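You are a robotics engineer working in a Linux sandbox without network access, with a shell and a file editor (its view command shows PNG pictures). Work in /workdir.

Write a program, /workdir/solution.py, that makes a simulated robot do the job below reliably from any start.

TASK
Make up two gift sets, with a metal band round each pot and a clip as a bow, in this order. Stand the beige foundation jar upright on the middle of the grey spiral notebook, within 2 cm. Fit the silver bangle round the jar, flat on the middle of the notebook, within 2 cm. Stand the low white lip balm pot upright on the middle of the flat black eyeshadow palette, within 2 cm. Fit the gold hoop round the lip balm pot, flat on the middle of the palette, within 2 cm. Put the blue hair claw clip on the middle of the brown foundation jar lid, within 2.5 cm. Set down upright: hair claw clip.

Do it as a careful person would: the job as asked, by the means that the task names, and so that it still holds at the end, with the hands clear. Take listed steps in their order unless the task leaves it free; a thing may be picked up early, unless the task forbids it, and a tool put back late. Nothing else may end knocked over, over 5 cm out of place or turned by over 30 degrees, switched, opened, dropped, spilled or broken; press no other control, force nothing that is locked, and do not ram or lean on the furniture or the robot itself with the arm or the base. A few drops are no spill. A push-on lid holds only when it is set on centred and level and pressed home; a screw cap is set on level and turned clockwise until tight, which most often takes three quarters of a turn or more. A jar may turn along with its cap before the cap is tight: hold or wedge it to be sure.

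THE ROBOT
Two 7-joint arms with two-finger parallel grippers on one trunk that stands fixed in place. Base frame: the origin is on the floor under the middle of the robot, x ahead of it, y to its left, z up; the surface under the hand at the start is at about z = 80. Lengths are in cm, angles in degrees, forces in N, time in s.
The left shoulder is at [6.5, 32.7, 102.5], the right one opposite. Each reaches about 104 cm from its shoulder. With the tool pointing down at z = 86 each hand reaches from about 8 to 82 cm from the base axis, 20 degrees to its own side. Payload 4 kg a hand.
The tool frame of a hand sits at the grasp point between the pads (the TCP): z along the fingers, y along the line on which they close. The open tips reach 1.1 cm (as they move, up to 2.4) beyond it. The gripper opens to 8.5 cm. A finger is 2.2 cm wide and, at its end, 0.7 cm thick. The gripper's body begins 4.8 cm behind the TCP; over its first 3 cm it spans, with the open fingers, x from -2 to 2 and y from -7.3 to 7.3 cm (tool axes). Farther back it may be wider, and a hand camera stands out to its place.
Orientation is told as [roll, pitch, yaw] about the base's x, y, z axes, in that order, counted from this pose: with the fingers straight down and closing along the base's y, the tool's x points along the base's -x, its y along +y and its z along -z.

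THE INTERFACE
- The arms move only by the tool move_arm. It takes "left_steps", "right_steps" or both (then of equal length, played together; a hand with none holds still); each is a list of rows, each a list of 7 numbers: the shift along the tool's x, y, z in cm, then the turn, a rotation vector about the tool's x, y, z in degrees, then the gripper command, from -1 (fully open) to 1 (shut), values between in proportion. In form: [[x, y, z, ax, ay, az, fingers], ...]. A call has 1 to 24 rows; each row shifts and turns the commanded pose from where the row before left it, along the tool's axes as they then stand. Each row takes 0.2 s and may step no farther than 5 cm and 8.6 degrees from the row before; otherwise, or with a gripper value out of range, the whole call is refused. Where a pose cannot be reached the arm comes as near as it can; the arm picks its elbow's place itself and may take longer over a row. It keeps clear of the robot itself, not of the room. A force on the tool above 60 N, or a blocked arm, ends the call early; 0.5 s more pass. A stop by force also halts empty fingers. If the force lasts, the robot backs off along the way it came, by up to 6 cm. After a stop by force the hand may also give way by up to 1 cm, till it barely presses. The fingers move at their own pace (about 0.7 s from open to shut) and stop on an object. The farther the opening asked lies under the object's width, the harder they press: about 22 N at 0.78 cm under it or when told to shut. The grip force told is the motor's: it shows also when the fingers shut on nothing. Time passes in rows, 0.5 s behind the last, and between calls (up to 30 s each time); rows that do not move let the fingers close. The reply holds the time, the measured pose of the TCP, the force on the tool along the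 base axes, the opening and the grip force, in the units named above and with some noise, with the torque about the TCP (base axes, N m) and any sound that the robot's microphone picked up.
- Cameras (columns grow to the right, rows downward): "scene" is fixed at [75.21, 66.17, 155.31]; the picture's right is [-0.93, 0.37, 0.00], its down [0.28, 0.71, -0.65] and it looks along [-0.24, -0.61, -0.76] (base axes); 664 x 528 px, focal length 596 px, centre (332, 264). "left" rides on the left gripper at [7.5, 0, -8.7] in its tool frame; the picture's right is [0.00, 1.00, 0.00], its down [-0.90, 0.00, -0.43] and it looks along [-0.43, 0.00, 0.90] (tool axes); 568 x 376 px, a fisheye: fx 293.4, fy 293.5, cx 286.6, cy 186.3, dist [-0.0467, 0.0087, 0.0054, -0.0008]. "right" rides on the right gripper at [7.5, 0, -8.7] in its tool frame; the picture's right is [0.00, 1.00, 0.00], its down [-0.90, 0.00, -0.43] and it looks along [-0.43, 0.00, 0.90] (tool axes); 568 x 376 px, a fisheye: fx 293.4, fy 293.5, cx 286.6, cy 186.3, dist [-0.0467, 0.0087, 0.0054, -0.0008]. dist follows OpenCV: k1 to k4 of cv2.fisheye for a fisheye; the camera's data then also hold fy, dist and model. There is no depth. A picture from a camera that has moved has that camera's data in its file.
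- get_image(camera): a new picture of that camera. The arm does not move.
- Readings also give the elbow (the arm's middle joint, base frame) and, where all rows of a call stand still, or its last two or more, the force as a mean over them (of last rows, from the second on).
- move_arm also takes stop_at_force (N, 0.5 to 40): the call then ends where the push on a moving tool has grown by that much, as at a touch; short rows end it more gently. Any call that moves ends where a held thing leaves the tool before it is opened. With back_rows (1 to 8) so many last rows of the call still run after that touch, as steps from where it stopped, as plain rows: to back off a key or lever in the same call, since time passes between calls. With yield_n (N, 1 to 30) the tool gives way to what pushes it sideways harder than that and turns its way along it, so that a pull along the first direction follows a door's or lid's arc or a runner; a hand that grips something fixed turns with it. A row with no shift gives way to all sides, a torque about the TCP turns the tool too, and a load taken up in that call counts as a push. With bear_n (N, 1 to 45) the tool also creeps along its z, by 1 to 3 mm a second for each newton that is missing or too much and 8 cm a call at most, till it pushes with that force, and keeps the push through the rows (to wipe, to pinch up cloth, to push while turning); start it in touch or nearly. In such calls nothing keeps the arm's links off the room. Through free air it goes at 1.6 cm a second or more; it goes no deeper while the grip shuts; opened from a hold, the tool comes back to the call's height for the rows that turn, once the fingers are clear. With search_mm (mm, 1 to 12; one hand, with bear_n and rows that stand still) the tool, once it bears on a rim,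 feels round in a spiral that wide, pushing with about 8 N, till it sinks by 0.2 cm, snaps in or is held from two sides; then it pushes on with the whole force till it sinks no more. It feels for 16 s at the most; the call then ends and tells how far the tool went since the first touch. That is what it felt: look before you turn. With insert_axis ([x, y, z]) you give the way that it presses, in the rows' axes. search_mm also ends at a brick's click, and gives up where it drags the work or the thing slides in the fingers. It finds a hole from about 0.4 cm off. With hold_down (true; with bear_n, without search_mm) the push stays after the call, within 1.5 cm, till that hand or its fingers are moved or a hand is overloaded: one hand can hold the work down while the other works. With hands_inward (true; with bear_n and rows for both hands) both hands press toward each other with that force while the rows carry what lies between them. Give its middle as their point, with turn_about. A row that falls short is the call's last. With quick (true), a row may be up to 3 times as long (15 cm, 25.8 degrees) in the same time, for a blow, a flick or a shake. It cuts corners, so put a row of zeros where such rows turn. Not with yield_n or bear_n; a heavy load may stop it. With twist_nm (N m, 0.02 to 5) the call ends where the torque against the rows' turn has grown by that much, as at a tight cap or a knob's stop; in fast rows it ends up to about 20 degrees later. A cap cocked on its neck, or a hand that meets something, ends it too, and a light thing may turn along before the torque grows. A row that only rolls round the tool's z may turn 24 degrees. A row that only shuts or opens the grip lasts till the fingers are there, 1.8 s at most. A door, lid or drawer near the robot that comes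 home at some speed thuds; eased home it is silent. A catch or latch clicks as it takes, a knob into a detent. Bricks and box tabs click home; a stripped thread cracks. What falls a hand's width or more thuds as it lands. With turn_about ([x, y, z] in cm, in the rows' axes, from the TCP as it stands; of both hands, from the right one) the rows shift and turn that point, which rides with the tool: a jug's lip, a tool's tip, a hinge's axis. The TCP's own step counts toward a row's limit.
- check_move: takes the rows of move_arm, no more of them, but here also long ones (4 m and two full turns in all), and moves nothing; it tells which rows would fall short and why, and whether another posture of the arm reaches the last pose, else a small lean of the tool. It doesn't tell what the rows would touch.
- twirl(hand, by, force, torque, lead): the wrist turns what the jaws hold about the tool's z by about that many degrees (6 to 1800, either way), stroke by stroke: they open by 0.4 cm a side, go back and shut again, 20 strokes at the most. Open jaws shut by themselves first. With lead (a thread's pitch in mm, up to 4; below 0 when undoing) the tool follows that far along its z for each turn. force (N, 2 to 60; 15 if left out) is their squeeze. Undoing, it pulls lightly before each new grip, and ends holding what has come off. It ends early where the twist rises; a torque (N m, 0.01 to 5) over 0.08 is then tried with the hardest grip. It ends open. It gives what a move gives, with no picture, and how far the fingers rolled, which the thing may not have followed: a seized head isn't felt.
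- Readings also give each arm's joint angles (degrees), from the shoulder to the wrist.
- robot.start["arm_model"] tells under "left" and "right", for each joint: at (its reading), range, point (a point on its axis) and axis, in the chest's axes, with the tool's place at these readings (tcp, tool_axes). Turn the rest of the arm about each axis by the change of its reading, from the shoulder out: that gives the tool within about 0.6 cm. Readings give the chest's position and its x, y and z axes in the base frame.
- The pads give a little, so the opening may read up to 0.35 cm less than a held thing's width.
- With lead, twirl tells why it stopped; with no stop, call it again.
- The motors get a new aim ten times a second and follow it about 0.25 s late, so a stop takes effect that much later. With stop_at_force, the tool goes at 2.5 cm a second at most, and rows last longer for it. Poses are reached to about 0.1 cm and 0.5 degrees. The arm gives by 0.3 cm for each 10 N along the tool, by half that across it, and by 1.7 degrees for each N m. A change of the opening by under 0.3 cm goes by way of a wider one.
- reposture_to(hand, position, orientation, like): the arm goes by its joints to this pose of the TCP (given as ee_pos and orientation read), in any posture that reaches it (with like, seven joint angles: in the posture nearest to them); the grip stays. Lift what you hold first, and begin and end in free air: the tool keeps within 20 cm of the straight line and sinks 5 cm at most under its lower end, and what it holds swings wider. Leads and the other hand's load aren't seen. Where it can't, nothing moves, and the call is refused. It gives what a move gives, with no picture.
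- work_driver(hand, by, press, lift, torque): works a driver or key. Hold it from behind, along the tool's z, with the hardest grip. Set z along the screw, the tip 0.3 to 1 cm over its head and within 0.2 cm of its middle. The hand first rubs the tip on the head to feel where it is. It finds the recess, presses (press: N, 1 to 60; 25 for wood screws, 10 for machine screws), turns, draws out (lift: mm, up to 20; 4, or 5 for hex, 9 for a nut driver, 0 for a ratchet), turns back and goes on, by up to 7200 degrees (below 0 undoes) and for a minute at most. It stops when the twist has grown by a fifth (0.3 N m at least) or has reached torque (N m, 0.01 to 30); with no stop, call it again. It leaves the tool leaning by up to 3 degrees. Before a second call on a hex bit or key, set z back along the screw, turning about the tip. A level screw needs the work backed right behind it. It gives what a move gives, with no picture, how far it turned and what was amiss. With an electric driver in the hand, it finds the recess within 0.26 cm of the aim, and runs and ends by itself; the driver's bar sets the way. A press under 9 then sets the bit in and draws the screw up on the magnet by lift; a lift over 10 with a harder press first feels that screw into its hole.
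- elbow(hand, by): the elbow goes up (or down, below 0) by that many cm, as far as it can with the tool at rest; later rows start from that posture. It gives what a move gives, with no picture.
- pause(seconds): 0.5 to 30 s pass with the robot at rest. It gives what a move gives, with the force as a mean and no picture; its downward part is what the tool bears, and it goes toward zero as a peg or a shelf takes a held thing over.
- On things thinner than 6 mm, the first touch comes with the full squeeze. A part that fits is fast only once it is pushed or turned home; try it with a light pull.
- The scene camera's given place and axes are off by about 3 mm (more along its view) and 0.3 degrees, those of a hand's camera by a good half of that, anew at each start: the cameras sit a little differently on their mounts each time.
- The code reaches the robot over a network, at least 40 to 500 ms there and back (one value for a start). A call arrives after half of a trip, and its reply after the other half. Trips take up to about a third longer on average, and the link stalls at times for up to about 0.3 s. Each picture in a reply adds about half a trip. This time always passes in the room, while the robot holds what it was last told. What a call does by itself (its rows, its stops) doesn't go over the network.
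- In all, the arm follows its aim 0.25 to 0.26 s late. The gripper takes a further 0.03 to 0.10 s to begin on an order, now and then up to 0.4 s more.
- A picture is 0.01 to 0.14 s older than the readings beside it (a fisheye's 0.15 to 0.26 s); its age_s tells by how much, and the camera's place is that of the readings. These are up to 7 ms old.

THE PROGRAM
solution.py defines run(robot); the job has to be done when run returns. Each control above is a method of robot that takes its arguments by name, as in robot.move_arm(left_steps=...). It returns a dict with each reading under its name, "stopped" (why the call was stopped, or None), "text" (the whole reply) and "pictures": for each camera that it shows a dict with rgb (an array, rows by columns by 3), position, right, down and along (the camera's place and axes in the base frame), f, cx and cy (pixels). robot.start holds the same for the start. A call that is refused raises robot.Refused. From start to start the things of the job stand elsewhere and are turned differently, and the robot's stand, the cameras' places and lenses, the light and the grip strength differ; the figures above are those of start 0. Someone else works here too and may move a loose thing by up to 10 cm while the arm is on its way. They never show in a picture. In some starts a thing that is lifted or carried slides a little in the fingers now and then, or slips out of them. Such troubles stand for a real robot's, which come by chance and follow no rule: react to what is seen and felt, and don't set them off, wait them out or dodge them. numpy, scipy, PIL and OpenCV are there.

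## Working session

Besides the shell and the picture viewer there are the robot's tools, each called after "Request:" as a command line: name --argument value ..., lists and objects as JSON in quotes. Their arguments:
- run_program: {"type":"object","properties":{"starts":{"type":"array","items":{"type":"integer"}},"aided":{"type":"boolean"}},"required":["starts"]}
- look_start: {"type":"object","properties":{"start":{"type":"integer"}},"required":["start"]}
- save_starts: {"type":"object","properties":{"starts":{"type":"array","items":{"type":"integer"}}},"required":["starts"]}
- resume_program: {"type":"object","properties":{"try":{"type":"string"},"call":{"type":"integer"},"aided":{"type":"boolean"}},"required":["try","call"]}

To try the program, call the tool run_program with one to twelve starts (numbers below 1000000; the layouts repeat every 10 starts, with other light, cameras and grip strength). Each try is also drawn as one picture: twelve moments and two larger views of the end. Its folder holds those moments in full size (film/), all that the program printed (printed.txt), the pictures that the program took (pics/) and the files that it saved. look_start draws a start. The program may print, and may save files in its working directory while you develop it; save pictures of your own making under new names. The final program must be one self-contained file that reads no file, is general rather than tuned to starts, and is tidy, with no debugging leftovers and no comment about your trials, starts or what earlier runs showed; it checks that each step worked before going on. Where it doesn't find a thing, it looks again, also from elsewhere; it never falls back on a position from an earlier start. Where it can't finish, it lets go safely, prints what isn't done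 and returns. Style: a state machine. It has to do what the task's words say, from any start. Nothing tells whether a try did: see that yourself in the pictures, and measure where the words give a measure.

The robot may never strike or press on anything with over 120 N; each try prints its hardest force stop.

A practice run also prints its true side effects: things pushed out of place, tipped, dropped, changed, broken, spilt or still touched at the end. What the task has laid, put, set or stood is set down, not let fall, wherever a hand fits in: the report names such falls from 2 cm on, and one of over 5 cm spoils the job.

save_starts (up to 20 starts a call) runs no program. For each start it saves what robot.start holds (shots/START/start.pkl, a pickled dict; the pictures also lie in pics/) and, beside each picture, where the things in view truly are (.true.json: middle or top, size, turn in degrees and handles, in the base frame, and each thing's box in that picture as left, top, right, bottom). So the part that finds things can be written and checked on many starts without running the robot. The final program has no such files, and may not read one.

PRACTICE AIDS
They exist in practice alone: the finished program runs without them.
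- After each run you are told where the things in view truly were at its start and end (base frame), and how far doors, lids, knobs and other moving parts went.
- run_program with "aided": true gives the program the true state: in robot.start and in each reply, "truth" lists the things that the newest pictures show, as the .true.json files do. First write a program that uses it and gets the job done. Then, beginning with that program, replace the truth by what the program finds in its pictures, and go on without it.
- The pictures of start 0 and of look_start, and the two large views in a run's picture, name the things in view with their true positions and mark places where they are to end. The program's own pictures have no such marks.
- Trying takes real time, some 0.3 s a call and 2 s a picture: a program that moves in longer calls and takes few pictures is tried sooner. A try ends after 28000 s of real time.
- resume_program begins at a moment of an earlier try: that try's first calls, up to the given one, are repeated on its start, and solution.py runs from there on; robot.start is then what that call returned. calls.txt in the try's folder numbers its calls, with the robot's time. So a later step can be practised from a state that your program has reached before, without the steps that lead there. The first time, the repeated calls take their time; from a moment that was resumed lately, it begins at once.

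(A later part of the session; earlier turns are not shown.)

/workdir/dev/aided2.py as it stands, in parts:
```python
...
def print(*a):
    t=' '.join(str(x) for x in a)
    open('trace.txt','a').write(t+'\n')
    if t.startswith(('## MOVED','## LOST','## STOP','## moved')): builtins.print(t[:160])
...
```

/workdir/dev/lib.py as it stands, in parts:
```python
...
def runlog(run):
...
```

View /workdir/v/a.png

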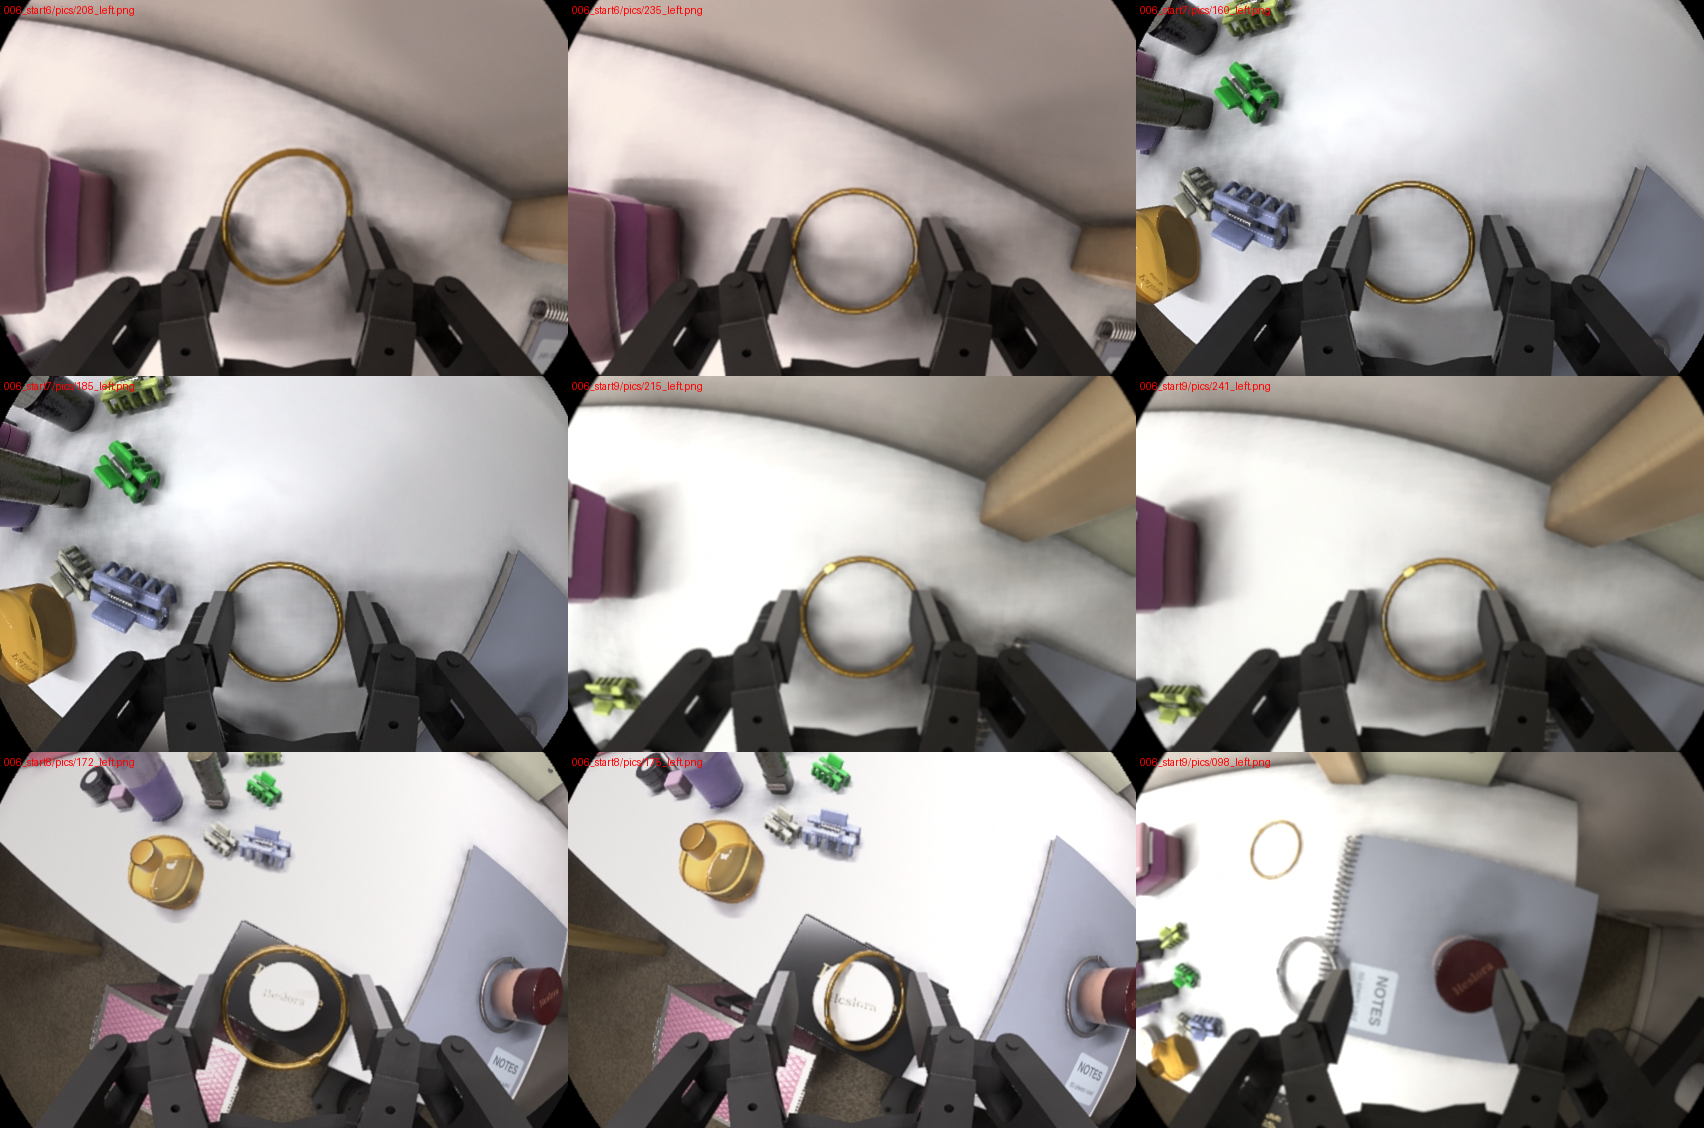

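```bash
cd /workdir; ls; ls dev runs v | head -100; cat dev/lib.py; cat dev/base.py; cat dev/aided2.py
```

```text
dev
pics
runs
shots
solution.py
start0
v
dev:
aided2.py
base.py
lib.py
mont.py

runs:
002_start0
003_start2
004_start0
005_start1
005_start2
005_start3
005_start4
006_start10
006_start5
006_start6
006_start7
006_start8
006_start9

v:
a.png
b.png
c.png
h0.png
m0.png
m1.png
m2.png
m3.png
o0.png
z0.png
z1.png
import numpy as np, cv2, json, pickle, glob
from PIL import Image
def load(path):
    c=json.load(open(path.replace('.png','.json')))
    for k in ('position','right','down','along'): c[k]=np.array(c[k],float)
    c['rgb']=np.array(Image.open(path).convert('RGB'))
    return c
def proj(c,P):
    d=np.asarray(P,float)-c['position']
    x,y,z=d@c['right'],d@c['down'],d@c['along']
    if c.get('model')=='fisheye':
        r=np.hypot(x,y)+1e-9; th=np.arctan2(r,z); k=c['dist']; t2=th*th
        s=th*(1+t2*(k[0]+t2*(k[1]+t2*(k[2]+t2*k[3]))))/r
        return np.stack([c['cx']+c['f']*x*s,c['cy']+c['fy']*y*s],-1)
    return np.stack([c['cx']+c['f']*x/z,c['cy']+c['f']*y/z],-1)
def ray(c,uv):
    uv=np.asarray(uv,float)
    x=(uv[...,0]-c['cx'])/c['f']; y=(uv[...,1]-c['cy'])/c.get('fy',c['f']); z=np.ones_like(x)
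    if c.get('model')=='fisheye':
        rd=np.hypot(x,y)+1e-12; th=rd.copy(); k=c['dist']
        for _ in range(10):
            t2=th*th; th=rd/(1+t2*(k[0]+t2*(k[1]+t2*(k[2]+t2*k[3]))))
        x,y,z=x/rd*np.sin(th),y/rd*np.sin(th),np.cos(th)
    d=x[...,None]*c['right']+y[...,None]*c['down']+z[...,None]*c['along']
    return d/np.linalg.norm(d,axis=-1,keepdims=True)
def onz(c,uv,z):
    d=ray(c,uv); return c['position']+d*((z-c['position'][2])/d[...,2])[...,None]
def ortho(c,x0,x1,y0,y1,z,res):
    # picture: up = +x, left = +y
    xs=np.arange(x1,x0,-res); ys=np.arange(y1,y0,-res)
    X,Y=np.meshgrid(xs,ys,indexing='ij')
    uv=proj(c,np.stack([X,Y,np.full_like(X,z)],-1)).astype(np.float32)
    return cv2.remap(c['rgb'],uv[...,0],uv[...,1],cv2.INTER_CUBIC)
def truth(s):
    T={}
    for c in ['scene','left','right']:
        for t in json.load(open(f'/workdir/shots/{s}/pics/000_{c}.true.json'))['things']:
            k=t['name']
            if k=='hair claw clip' and t['size'][0]<4: k='other clip'
            T[k]=t
    return T
def tri(rays):
    A=np.zeros((3,3));b=np.zeros(3)
    for o,d in rays:
        M=np.eye(3)-np.outer(d,d);A+=M;b+=M@o
    return np.linalg.solve(A,b)
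def runlog(run):
    log=json.load(open(f'/workdir/runs/{run}/log.json'))
    fs=sorted(f for f in glob.glob(f'/workdir/runs/{run}/pics/*.png') if '/000_' not in f)
    assert len(fs)==len(log),(run,len(fs),len(log))
    for e,f in zip(log,fs):
        assert e['cam'] in f
        e['file']=f; e['run']=run
    return log
import numpy as np, time, pickle, json
from scipy.spatial.transform import Rotation as Rot
R0=np.diag([-1.,1.,-1.])
def frame(heading,tilt,flip=True):
    R=Rot.from_euler('z',heading,degrees=True).as_matrix()@Rot.from_euler('y',-tilt,degrees=True).as_matrix()@R0
    return R@np.diag([-1.,-1.,1.]) if flip else R
def rpy(R): return [float(a) for a in Rot.from_matrix(R@R0).as_euler('xyz',degrees=True)]
def tip(w): return np.sqrt(5.75**2-(w/2-0.55)**2)-3.32
UP=np.array([0,0,1.])
class Arm:
    def __init__(s,robot,side):
        s.robot=robot;s.side=side;s.r=robot.start;s.g=1-2*min(s.r[side+'_width'],8.5)/8.5; s.sync()
    def sync(s): s.cp,s.cR=s.p,s.R
    @property
    def p(s): return np.array(s.r[s.side+'_ee_pos'])
    @property
    def w(s): return s.r[s.side+'_width']
    @property
    def R(s): return Rot.from_euler('xyz',s.r[s.side+'_orientation'],degrees=True).as_matrix()@R0
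    def rows(s,p,R,step=4,turn=8):
        p0,Rc=s.cp,s.cR; rv=Rot.from_matrix(Rc.T@R).as_rotvec(degrees=True)
        n=int(max(1,np.ceil(np.linalg.norm(p-p0)/step),np.ceil(np.linalg.norm(rv)/turn)))
        out=[]
        for i in range(n):
            out.append([*map(float,Rc.T@(p-p0)/n),*map(float,rv/n),float(s.g)]); Rc=Rc@Rot.from_rotvec(rv/n,degrees=True).as_matrix()
        return out
    def go(s,p,R=None,step=3,tag='',**kw):
        p=np.array(p,float); R=s.cR if R is None else R
        rows=s.rows(p,R,step)
        for i in range(0,len(rows),24):
            s.r=s.robot.move_arm(**{s.side+'_steps':rows[i:i+24]},**kw)
            if s.r['stopped']: break
        if s.r['stopped']: s.sync()
        else: s.cp,s.cR=p,R
        s.show(p,R,tag); return s.r['stopped']
    def show(s,p,R,tag=''):
        print(' ',tag,'t',s.r['t'],'at',s.p,'err',np.round(s.p-p,2),round(np.degrees(Rot.from_matrix(s.R.T@R).magnitude()),1),'q',np.round(s.r[s.side+'_joint angles']).astype(int),'F',s.r[s.side+'_force'],'w',s.r[s.side+'_width'],s.r[s.side+'_grasp_force'],(s.r['stopped'] or '')[:110],[l for l in s.r['text'].split('\n') if 'sound' in l or 'heard' in l or 'short' in l])
    def grip(s,w):
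        s.g=1-2*w/8.5
        s.r=s.robot.move_arm(**{s.side+'_steps':[[0,0,0,0,0,0,s.g]]})
        print('  grip',w,'->',s.r[s.side+'_width'],s.r[s.side+'_grasp_force'],s.r[s.side+'_force'],s.p,s.r['stopped'])
    def repose(s,p,R,like=None):
        kw={} if like is None else {'like':like}
        s.r=s.robot.reposture_to(hand=s.side,position=[float(a) for a in p],orientation=rpy(R),**kw); s.cp,s.cR=np.array(p,float),R; s.show(np.array(p),R)
import numpy as np, time, pickle, json
from scipy.spatial.transform import Rotation as Rot
import builtins
def print(*a):
    t=' '.join(str(x) for x in a)
    open('trace.txt','a').write(t+'\n')
    if t.startswith(('## MOVED','## LOST','## STOP','## moved')): builtins.print(t[:160])
R0=np.diag([-1.,1.,-1.])
def frame(heading,tilt,flip=True):
    R=Rot.from_euler('z',heading,degrees=True).as_matrix()@Rot.from_euler('y',-tilt,degrees=True).as_matrix()@R0
    return R@np.diag([-1.,-1.,1.]) if flip else R
def rpy(R): return [float(a) for a in Rot.from_matrix(R@R0).as_euler('xyz',degrees=True)]
def tip(w): return np.sqrt(5.75**2-(w/2-0.55)**2)-3.32
UP=np.array([0,0,1.])
class Arm:
    def __init__(s,robot,side):
        s.robot=robot;s.side=side;s.r=robot.start;s.g=1-2*min(s.r[side+'_width'],8.5)/8.5; s.sync()
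    def sync(s): s.cp,s.cR=s.p,s.R
    @property
    def p(s): return np.array(s.r[s.side+'_ee_pos'])
    @property
    def w(s): return s.r[s.side+'_width']
    @property
    def R(s): return Rot.from_euler('xyz',s.r[s.side+'_orientation'],degrees=True).as_matrix()@R0
    def rows(s,p,R,step=4,turn=8):
        p0,Rc=s.cp,s.cR; rv=Rot.from_matrix(Rc.T@R).as_rotvec(degrees=True)
        n=int(max(1,np.ceil(np.linalg.norm(p-p0)/step),np.ceil(np.linalg.norm(rv)/turn)))
        out=[]
        for i in range(n):
            out.append([*map(float,Rc.T@(p-p0)/n),*map(float,rv/n),float(s.g)]); Rc=Rc@Rot.from_rotvec(rv/n,degrees=True).as_matrix()
        return out
    def go(s,p,R=None,step=3,tag='',**kw):
        p=np.array(p,float); R=s.cR if R is None else R
        rows=s.rows(p,R,step)
        for i in range(0,len(rows),24):
            s.r=s.robot.move_arm(**{s.side+'_steps':rows[i:i+24]},**kw)
            if s.r['stopped']: break
        if s.r['stopped']: s.sync()
        else: s.cp,s.cR=p,R
        s.show(p,R,tag); return s.r['stopped']
    def show(s,p,R,tag=''):
        print(' ',tag,'t',s.r['t'],'at',s.p,'err',np.round(s.p-p,2),round(np.degrees(Rot.from_matrix(s.R.T@R).magnitude()),1),'q',np.round(s.r[s.side+'_joint angles']).astype(int),'F',s.r[s.side+'_force'],'w',s.r[s.side+'_width'],s.r[s.side+'_grasp_force'],(s.r['stopped'] or '')[:110],[l for l in s.r['text'].split('\n') if 'sound' in l or 'heard' in l or 'short' in l])
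    def grip(s,w):
        s.g=1-2*w/8.5
        s.r=s.robot.move_arm(**{s.side+'_steps':[[0,0,0,0,0,0,s.g]]})
        print('  grip',w,'->',s.r[s.side+'_width'],s.r[s.side+'_grasp_force'],s.r[s.side+'_force'],s.p,s.r['stopped'])
    def repose(s,p,R,like=None):
        kw={} if like is None else {'like':like}
        s.r=s.robot.reposture_to(hand=s.side,position=[float(a) for a in p],orientation=rpy(R),**kw); s.cp,s.cR=np.array(p,float),R; s.show(np.array(p),R)
T={}; LOG=[]
def note(r,held=None):
    for t in r.get('truth',[]):
        k=t['name']
        if k=='hair claw clip' and t['size'][0]<4: continue
        if k=='hair claw jaw': continue
        if k in T and 'lid' not in k and k!=held and np.linalg.norm(np.array(T[k]['centre'])-t['centre'])>0.45: print('## MOVED',k,T[k]['centre'],'->',t['centre'],t.get('tilt'),T[k].get('yaw'),t.get('yaw'))
        T[k]=t
def pos(k): return np.array(T[k]['centre'])
class Lost(Exception): pass
def run(robot):
    L,Rr=Arm(robot,'left'),Arm(robot,'right')
    note(robot.start); S={'held':None}
    def look(tag,cams=('left',)):
        L.r=robot.pause(seconds=0.5)
        for c in cams:
            r=robot.get_image(camera=c); note(r,S['held'])
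            LOG.append(dict(tag=tag,cam=c,seen=r['truth'],truth=dict(T),p=L.p.tolist(),R=L.R.tolist(),w=L.w))
        json.dump(LOG,open('log.json','w'))
        if S['held']:
            t=T[S['held']]; print('## inhand',tag,np.round(L.R.T@(pos(S['held'])-L.p),2),'tilt',t['tilt'],'w',L.w,'z',t['centre'][2])
    def elbow():
        q=L.r['left_joint angles']
        if abs(q[2])>15:
            try: L.r=robot.elbow(hand='left',by=30); L.show(L.cp,L.cR,'elbow')
            except robot.Refused as e: print('refused',e)
    def trim(p,n=2):
        for k in range(n):
            e=L.p-p
            if np.linalg.norm(e)<0.1: break
            L.go(L.cp-e,tag='trim'); print('## trim',np.round(e,2),'->',np.round(L.p-p,2))
    Rr.go([28,-28,108])
    L.repose([42,30,108],frame(0,35),[0,10,0,90,0,60,0])
    look('home',('left','scene'))
    j=pos('foundation jar'); U=np.array([1,1,0])/2**.5; V=np.array([1,-1,0])/2**.5; j0=j*[1,1,0]
    SH=np.array([6.5,32.7])
    def bearing(p): return np.degrees(np.arctan2(p[1]-SH[1],p[0]-SH[0]))
    for du,hd,tl in ((12,-45,40),(-1,-45,40),(-14,-35,40),(-27,-35,35),(-40,-40,30)):
        L.go(j0+du*U-7*V+103*UP,frame(hd,tl)); look('survey')
    elbow()
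    L.go(j0-27*U+17*V+102*UP,frame(-25,30)); look('survey2')
    def go(*a,**k):
        st=L.go(*a,**k)
        if S['held'] and L.r['left_grasp_force']<5:
            look('lost',('left','scene')); n=S['held']; print('## LOST',n,T[n]['centre'],T[n]['tilt'],'hand',L.p,st); S['held']=None; raise Lost()
        if st and 'as much' not in st: print('## STOP',st)
    def pick(name,width,open_,h,Rf,pad,xy=None):
        print('## PICK',name)
        L.grip(open_); xy=xy or (lambda: pos(name)[:2])
        for k in range(4):
            c=xy(); R=Rf(); tgt=np.array([*c,h()])-R@pad
            go(tgt-4*R[:,2]+5*UP,R,tag='hover'); look('hover '+name)
            if np.linalg.norm(xy()-c)>0.3: print('## moved at hover'); continue
            go(tgt+3.5*UP,R,step=2,tag='pre'); look('pre '+name)
            if np.linalg.norm(xy()-c)<0.3: break
            print('## moved at pre'); go(L.cp+6*UP); look('relook',('left','scene'))
        go(tgt+0.8*UP,R,step=1,tag='down',stop_at_force=5); trim(tgt+0.8*UP)
        go(L.cp-0.8*UP,R,step=1,tag='down',stop_at_force=5)
        L.grip(max(0,width-1.0)); S['held']=name; look('held '+name)
        go(L.cp+1.5*UP,step=1,tag='lift'); look('lifted '+name)
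    def put(name,goal,h,R,pad,open_,above):
        print('## PUT',name)
        for k in range(3):
            c=goal(); tgt=np.array([*c,h])-R@pad
            go(tgt+(above+4)*UP,R,tag='high'); look('high '+name)
            if np.linalg.norm(goal()-c)>0.3: continue
            go(tgt+above*UP,R,tag='over'); trim(tgt+above*UP); look('over '+name)
            if np.linalg.norm(goal()-c)<0.3: break
        print('## held at',T[name]['centre'],T[name]['tilt'],'goal',c)
        go(L.cp-above*UP,R,step=0.8,tag='lower',stop_at_force=3)
        L.grip(open_); 
        L.go(L.cp+3*UP,step=1.5);L.go(L.cp+2*UP-4*R[:,2]); look('after '+name,('left','scene')); S['held']=None
        print('## put at',T[name]['centre'],T[name]['tilt'],'goal',goal())
    def up(z): go([*L.cp[:2],max(z,L.cp[2])],tag='up')
    nb=lambda: pos('spiral notebook')[:2]; pal=lambda: pos('eyeshadow palette')[:2]
    def base(n): return T[n]['foot_top_z'][0]
    def jar():
        n='foundation jar'; home=np.linalg.norm(pos(n)[:2]-j[:2])<11 and (pos(n)-j)@U>-4
        pad=np.array([0,0,tip(4.7)-1.9]); R=frame(-70 if home else bearing(pos(n)),32)
        up(98); go([*(j[:2]+[-14,-8]),98],frame(-40,32),tag='via')
        pick(n,4.7,6.0,lambda:base(n)+4,lambda:R,pad)
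        up(93)
        if home: go([*(j[:2]+[-12,-8]),93],frame(-50,32),tag='via')
        R=frame(bearing(nb()),32); go([*nb(),93],R,tag='via')
        put(n,nb,85.1-0.5,R,pad,6.5,2.5)
    def ring(name,D,pot,bz,potH):
        c=pos(name); t=22 if np.linalg.norm(c[:2]-SH)<75 else 32
        Rf=lambda: frame(bearing(pos(name)),t); pad=np.array([-1.0,0,tip(D)])
        up(94); go([*(c[:2]-2),94],Rf()); elbow()
        pick(name,D,min(8.5,D+1.2),lambda:base(name),Rf,pad)
        up(bz+potH+3); R=frame(bearing(pos(pot)),t)
        put(name,lambda: pos(pot)[:2],bz+(0.5 if D>7 else 0.2),R,pad,min(8.5,D+1.2),potH+1.2)
    def pot():
        n='lip balm pot'; home=(pos(n)-j)@U>-9
        up(96); go([*(j[:2]+[-12,-6]),96],frame(-50,38),tag='via'); elbow()
        pad=np.array([0,0,tip(4.5)-1.1]); R=frame(-75 if home else -50,38)
        pick(n,4.5,5.6,lambda:base(n)+1.9,lambda:R,pad)
        go(L.cp+[-2,2,3]); up(91)
        if home: go([*(j[:2]+[-12,-8]),91],frame(-65,38),tag='via')
        R=frame(-70,38); go([*pal(),91],R,tag='via')
        put(n,pal,81.9+1.5-0.5,R,pad,6.0,2.5)
    def clipxy():
        t=T['hair claw clip']; a=np.radians(t['yaw']); return np.array(t['centre'][:2])+0.6*np.array([-np.sin(a),np.cos(a)])
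    def clip():
        n='hair claw clip'; Rf=lambda: frame((T[n]['yaw']+100)%180-100,15); pad=np.array([0,0,tip(2.5)-1.2]); c=clipxy()
        up(96); go([*(c+[-5,-5]),96],frame(0,15)); elbow(); go([*(c+[-3,-3]),94],Rf())
        pick(n,2.4,4.2,lambda:base(n)+1.7,Rf,pad,clipxy)
        go(L.cp+[-1,-1,4]);up(92); R=frame(bearing(nb()),15); go([*(c+[-6,-6]),92],frame(10,15))
        put(n,lambda: pos('foundation jar')[:2],87.1+1.7-0.3,R,pad,4.5,2.5)
    for f in (jar,lambda: ring('bangle',7.4,'foundation jar',81.1,6.0),pot,lambda: ring('hoop earring',6.0,'lip balm pot',81.5,2.6),clip):
        for k in range(3):
            try: f(); break
            except Lost: L.grip(8.5); L.go([*L.cp[:2],100]); look('relook',('left','scene'))
    up(102); L.go([42,30,108],frame(0,15)); look('end',('scene',))
```

View /workdir/start0/pics/000_scene.png

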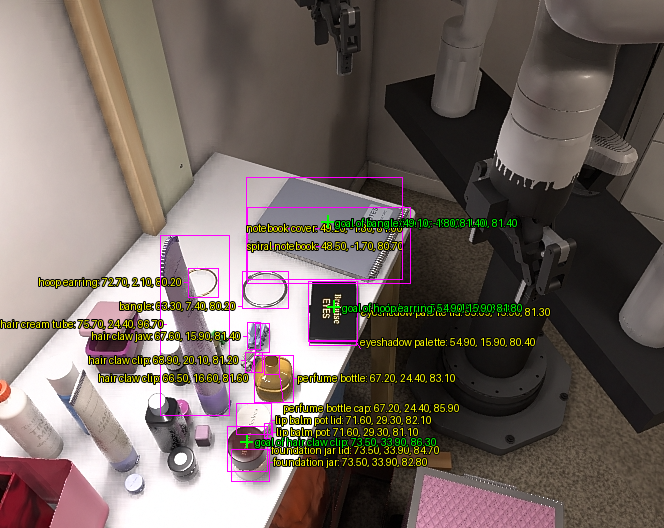

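```bash
cd /workdir; cat dev/mont.py; python -c "
import sys; sys.path.insert(0,'dev')
from lib import *
L=runlog('005_start1')
for i,e in enumerate(L): print(i,e['tag'],e['cam'],e['file'].split('/')[-1],np.round(e['p'],1),e['w'])
print(json.dumps(L[3]['seen'],indent=None))
"
```

```text
import sys,glob
from PIL import Image, ImageDraw
out,cols=sys.argv[1],int(sys.argv[2]); fs=sys.argv[3:]
ims=[Image.open(f).convert('RGB') for f in fs]
w=max(i.width for i in ims);h=max(i.height for i in ims)
W=Image.new('RGB',(w*cols,h*((len(ims)+cols-1)//cols)))
for k,(f,i) in enumerate(zip(fs,ims)):
    ImageDraw.Draw(i).text((4,4),'/'.join(f.split('/')[-3:]),fill=(255,0,0)); W.paste(i,(k%cols*w,k//cols*h))
W.save(out)
0 home left 005_left.png [ 42.  30. 108.] 8.55
1 home scene 006_scene.png [ 42.  30. 108.] 8.55
2 survey left 010_left.png [ 80.6  50.7 102.8] 8.55
3 survey left 013_left.png [ 71.6  41.7 102.9] 8.55
4 survey left 017_left.png [ 62.1  32.4 103.1] 8.55
5 survey left 021_left.png [ 53.   23.3 102.8] 8.55
6 survey left 024_left.png [ 43.9  14.  103.1] 8.55
7 survey2 left 029_left.png [ 69.7   6.3 102.1] 8.55
8 hover foundation jar left 037_left.png [76.  39.6 92.5] 6.05
9 pre foundation jar left 041_left.png [76.9 37.5 87.6] 6.05
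10 held foundation jar left 048_left.png [77.  37.7 84.2] 4.69
11 lifted foundation jar left 052_left.png [76.9 37.7 85.6] 4.69
12 high foundation jar left 060_left.png [54.2  1.9 91.5] 4.69
13 over foundation jar left 066_left.png [54.3  1.8 87.3] 4.69
14 after foundation jar left 073_left.png [52.4  2.7 93.6] 6.47
15 after foundation jar scene 074_scene.png [52.4  2.7 93.6] 6.47
16 hover bangle left 081_left.png [80.3  1.6 90.1] 8.47
17 pre bangle left 085_left.png [82.4  0.8 85.3] 8.47
18 held bangle left 092_left.png [82.3  0.7 81.9] 7.26
19 lifted bangle left 095_left.png [82.5  0.7 83.4] 7.26
20 high bangle left 100_left.png [54.5  1.6 94.8] 7.26
21 over bangle left 104_left.png [54.5  1.6 90.6] 7.26
22 after bangle left 111_left.png [52.8  2.9 91.9] 8.5
23 after bangle scene 112_scene.png [52.8  2.9 91.9] 8.5
24 hover lip balm pot left 120_left.png [74.3 36.  90.8] 5.59
25 pre lip balm pot left 123_left.png [74.9 33.5 86.3] 5.59
26 held lip balm pot left 129_left.png [74.8 33.4 82.8] 4.47
27 lifted lip balm pot left 132_left.png [74.9 33.4 84.3] 4.47
28 high lip balm pot left 140_left.png [58.6 22.3 90.2] 4.47
29 over lip balm pot left 145_left.png [58.8 22.2 86.3] 4.47
30 after lip balm pot left 152_left.png [57.5 24.8 92.6] 5.94
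31 after lip balm pot scene 153_scene.png [57.5 24.8 92.6] 5.94
32 hover hoop earring left 161_left.png [73.7 10.3 90.8] 7.15
33 pre hoop earring left 164_left.png [75.   9.8 85.7] 7.15
34 held hoop earring left 172_left.png [74.9  9.8 82.2] 5.83
35 lifted hoop earring left 175_left.png [75.   9.9 83.7] 5.83
36 high hoop earring left 180_left.png [59.1 21.5 91.4] 5.83
37 over hoop earring left 184_left.png [59.2 21.6 87.6] 5.83
38 after hoop earring left 191_left.png [57.8 21.6 92.7] 7.19
39 after hoop earring scene 192_scene.png [57.8 21.6 92.7] 7.19
40 hover hair claw clip left 200_left.png [69.6 19.  91.7] 4.19
41 pre hair claw clip left 204_left.png [70.3 19.7 86.4] 4.19
42 held hair claw clip left 210_left.png [70.4 19.7 82.8] 2.38
43 lifted hair claw clip left 213_left.png [70.5 19.7 84.3] 2.38
44 high hair claw clip left 220_left.png [54.1  1.8 96.3] 2.38
45 over hair claw clip left 224_left.png [54.3  1.9 92.2] 2.38
46 after hair claw clip left 231_left.png [53.3  2.5 98.7] 4.56
47 after hair claw clip scene 232_scene.png [53.3  2.5 98.7] 4.56
48 end scene 236_scene.png [ 41.7  29.8 108.1] 4.56
[{"name": "foundation jar", "centre": [77.0, 37.4, 82.8], "size": [4.7, 4.7, 5.6], "yaw": -120.0, "tilt": 0, "foot_top_z": [80.0, 85.6]}, {"name": "spiral notebook", "centre": [54.4, 1.8, 80.7], "size": [18.0, 23.3, 1.4], "yaw": -139.0, "tilt": 0, "foot_top_z": [80.0, 81.4]}, {"name": "bangle", "centre": [82.3, 0.7, 80.2], "size": [7.4, 7.4, 0.5], "yaw": 25.0, "tilt": 0, "foot_top_z": [80.0, 80.5]}, {"name": "lip balm pot", "centre": [75.1, 32.8, 81.1], "size": [4.5, 4.5, 2.2], "yaw": -125.0, "tilt": 0, "foot_top_z": [80.0, 82.2]}, {"name": "eyeshadow palette", "centre": [59.0, 21.6, 80.4], "size": [11.0, 7.0, 0.9], "yaw": -135.0, "tilt": 0, "foot_top_z": [80.0, 80.9]}, {"name":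 "hoop earring", "centre": [74.8, 9.9, 80.2], "size": [6.0, 6.0, 0.3], "yaw": -29.0, "tilt": 0, "foot_top_z": [80.0, 80.3]}, {"name": "hair claw clip", "centre": [70.1, 20.2, 81.6], "size": [4.1, 1.2, 3.2], "yaw": -125.0, "tilt": 0, "foot_top_z": [80.0, 83.2]}, {"name": "foundation jar lid", "centre": [77.0, 37.4, 84.7], "size": [4.7, 4.7, 2.6], "yaw": -120.0, "tilt": 0, "foot_top_z": [83.4, 86.0]}, {"name": "hair cream tube", "centre": [79.2, 27.9, 96.7], "size": [5.3, 3.9, 32.5], "yaw": -117.0, "tilt": 0, "foot_top_z": [80.4, 112.9]}, {"name": "cologne bottle cap", "centre": [85.4, 30.8, 90.2], "size": [2.1, 2.1, 1.8], "yaw": -115.0, "tilt": 0, "foot_top_z": [89.3, 91.1]}, {"name": "perfume bottle cap", "centre": [70.7, 28.0, 85.9], "size": [1.9, 1.9, 1.7], "yaw": -120.0, "tilt": 0, "foot_top_z": [85.1, 86.8]}, {"name": "lip balm pot lid", "centre": [75.1, 32.8, 82.1], "size": [4.5, 4.5, 1.0], "yaw": -125.0, "tilt": 0, "foot_top_z": [81.6, 82.6]}, {"name": "perfume bottle", "centre": [70.7, 28.0, 83.1], "size": [5.1, 5.1, 6.3], "yaw": -120.0, "tilt": 0, "foot_top_z": [80.0, 86.3]}, {"name": "eyeliner pot lid", "centre": [85.0, 35.1, 82.7], "size": [3.3, 3.3, 1.4], "yaw": -120.0, "tilt": 0, "foot_top_z": [82.0, 83.4]}, {"name": "cologne bottle", "centre": [85.4, 30.8, 85.3], "size": [3.6, 3.6, 10.6], "yaw": -115.0, "tilt": 0, "foot_top_z": [80.0, 90.6]}, {"name": "lash glue box", "centre": [81.8, 32.2, 81.3], "size": [2.0, 1.8, 2.6], "yaw": -110.0, "tilt": 0, "foot_top_z": [80.0, 82.6]}]
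```

```bash
cd /workdir; P=runs/005_start1/pics; python dev/mont.py v/a.png 3 $P/005_left.png $P/010_left.png $P/013_left.png $P/017_left.png $P/021_left.png $P/024_left.png $P/029_left.png $P/081_left.png $P/085_left.png $P/092_left.png $P/100_left.png $P/104_left.png
```

```text
(no output)
```

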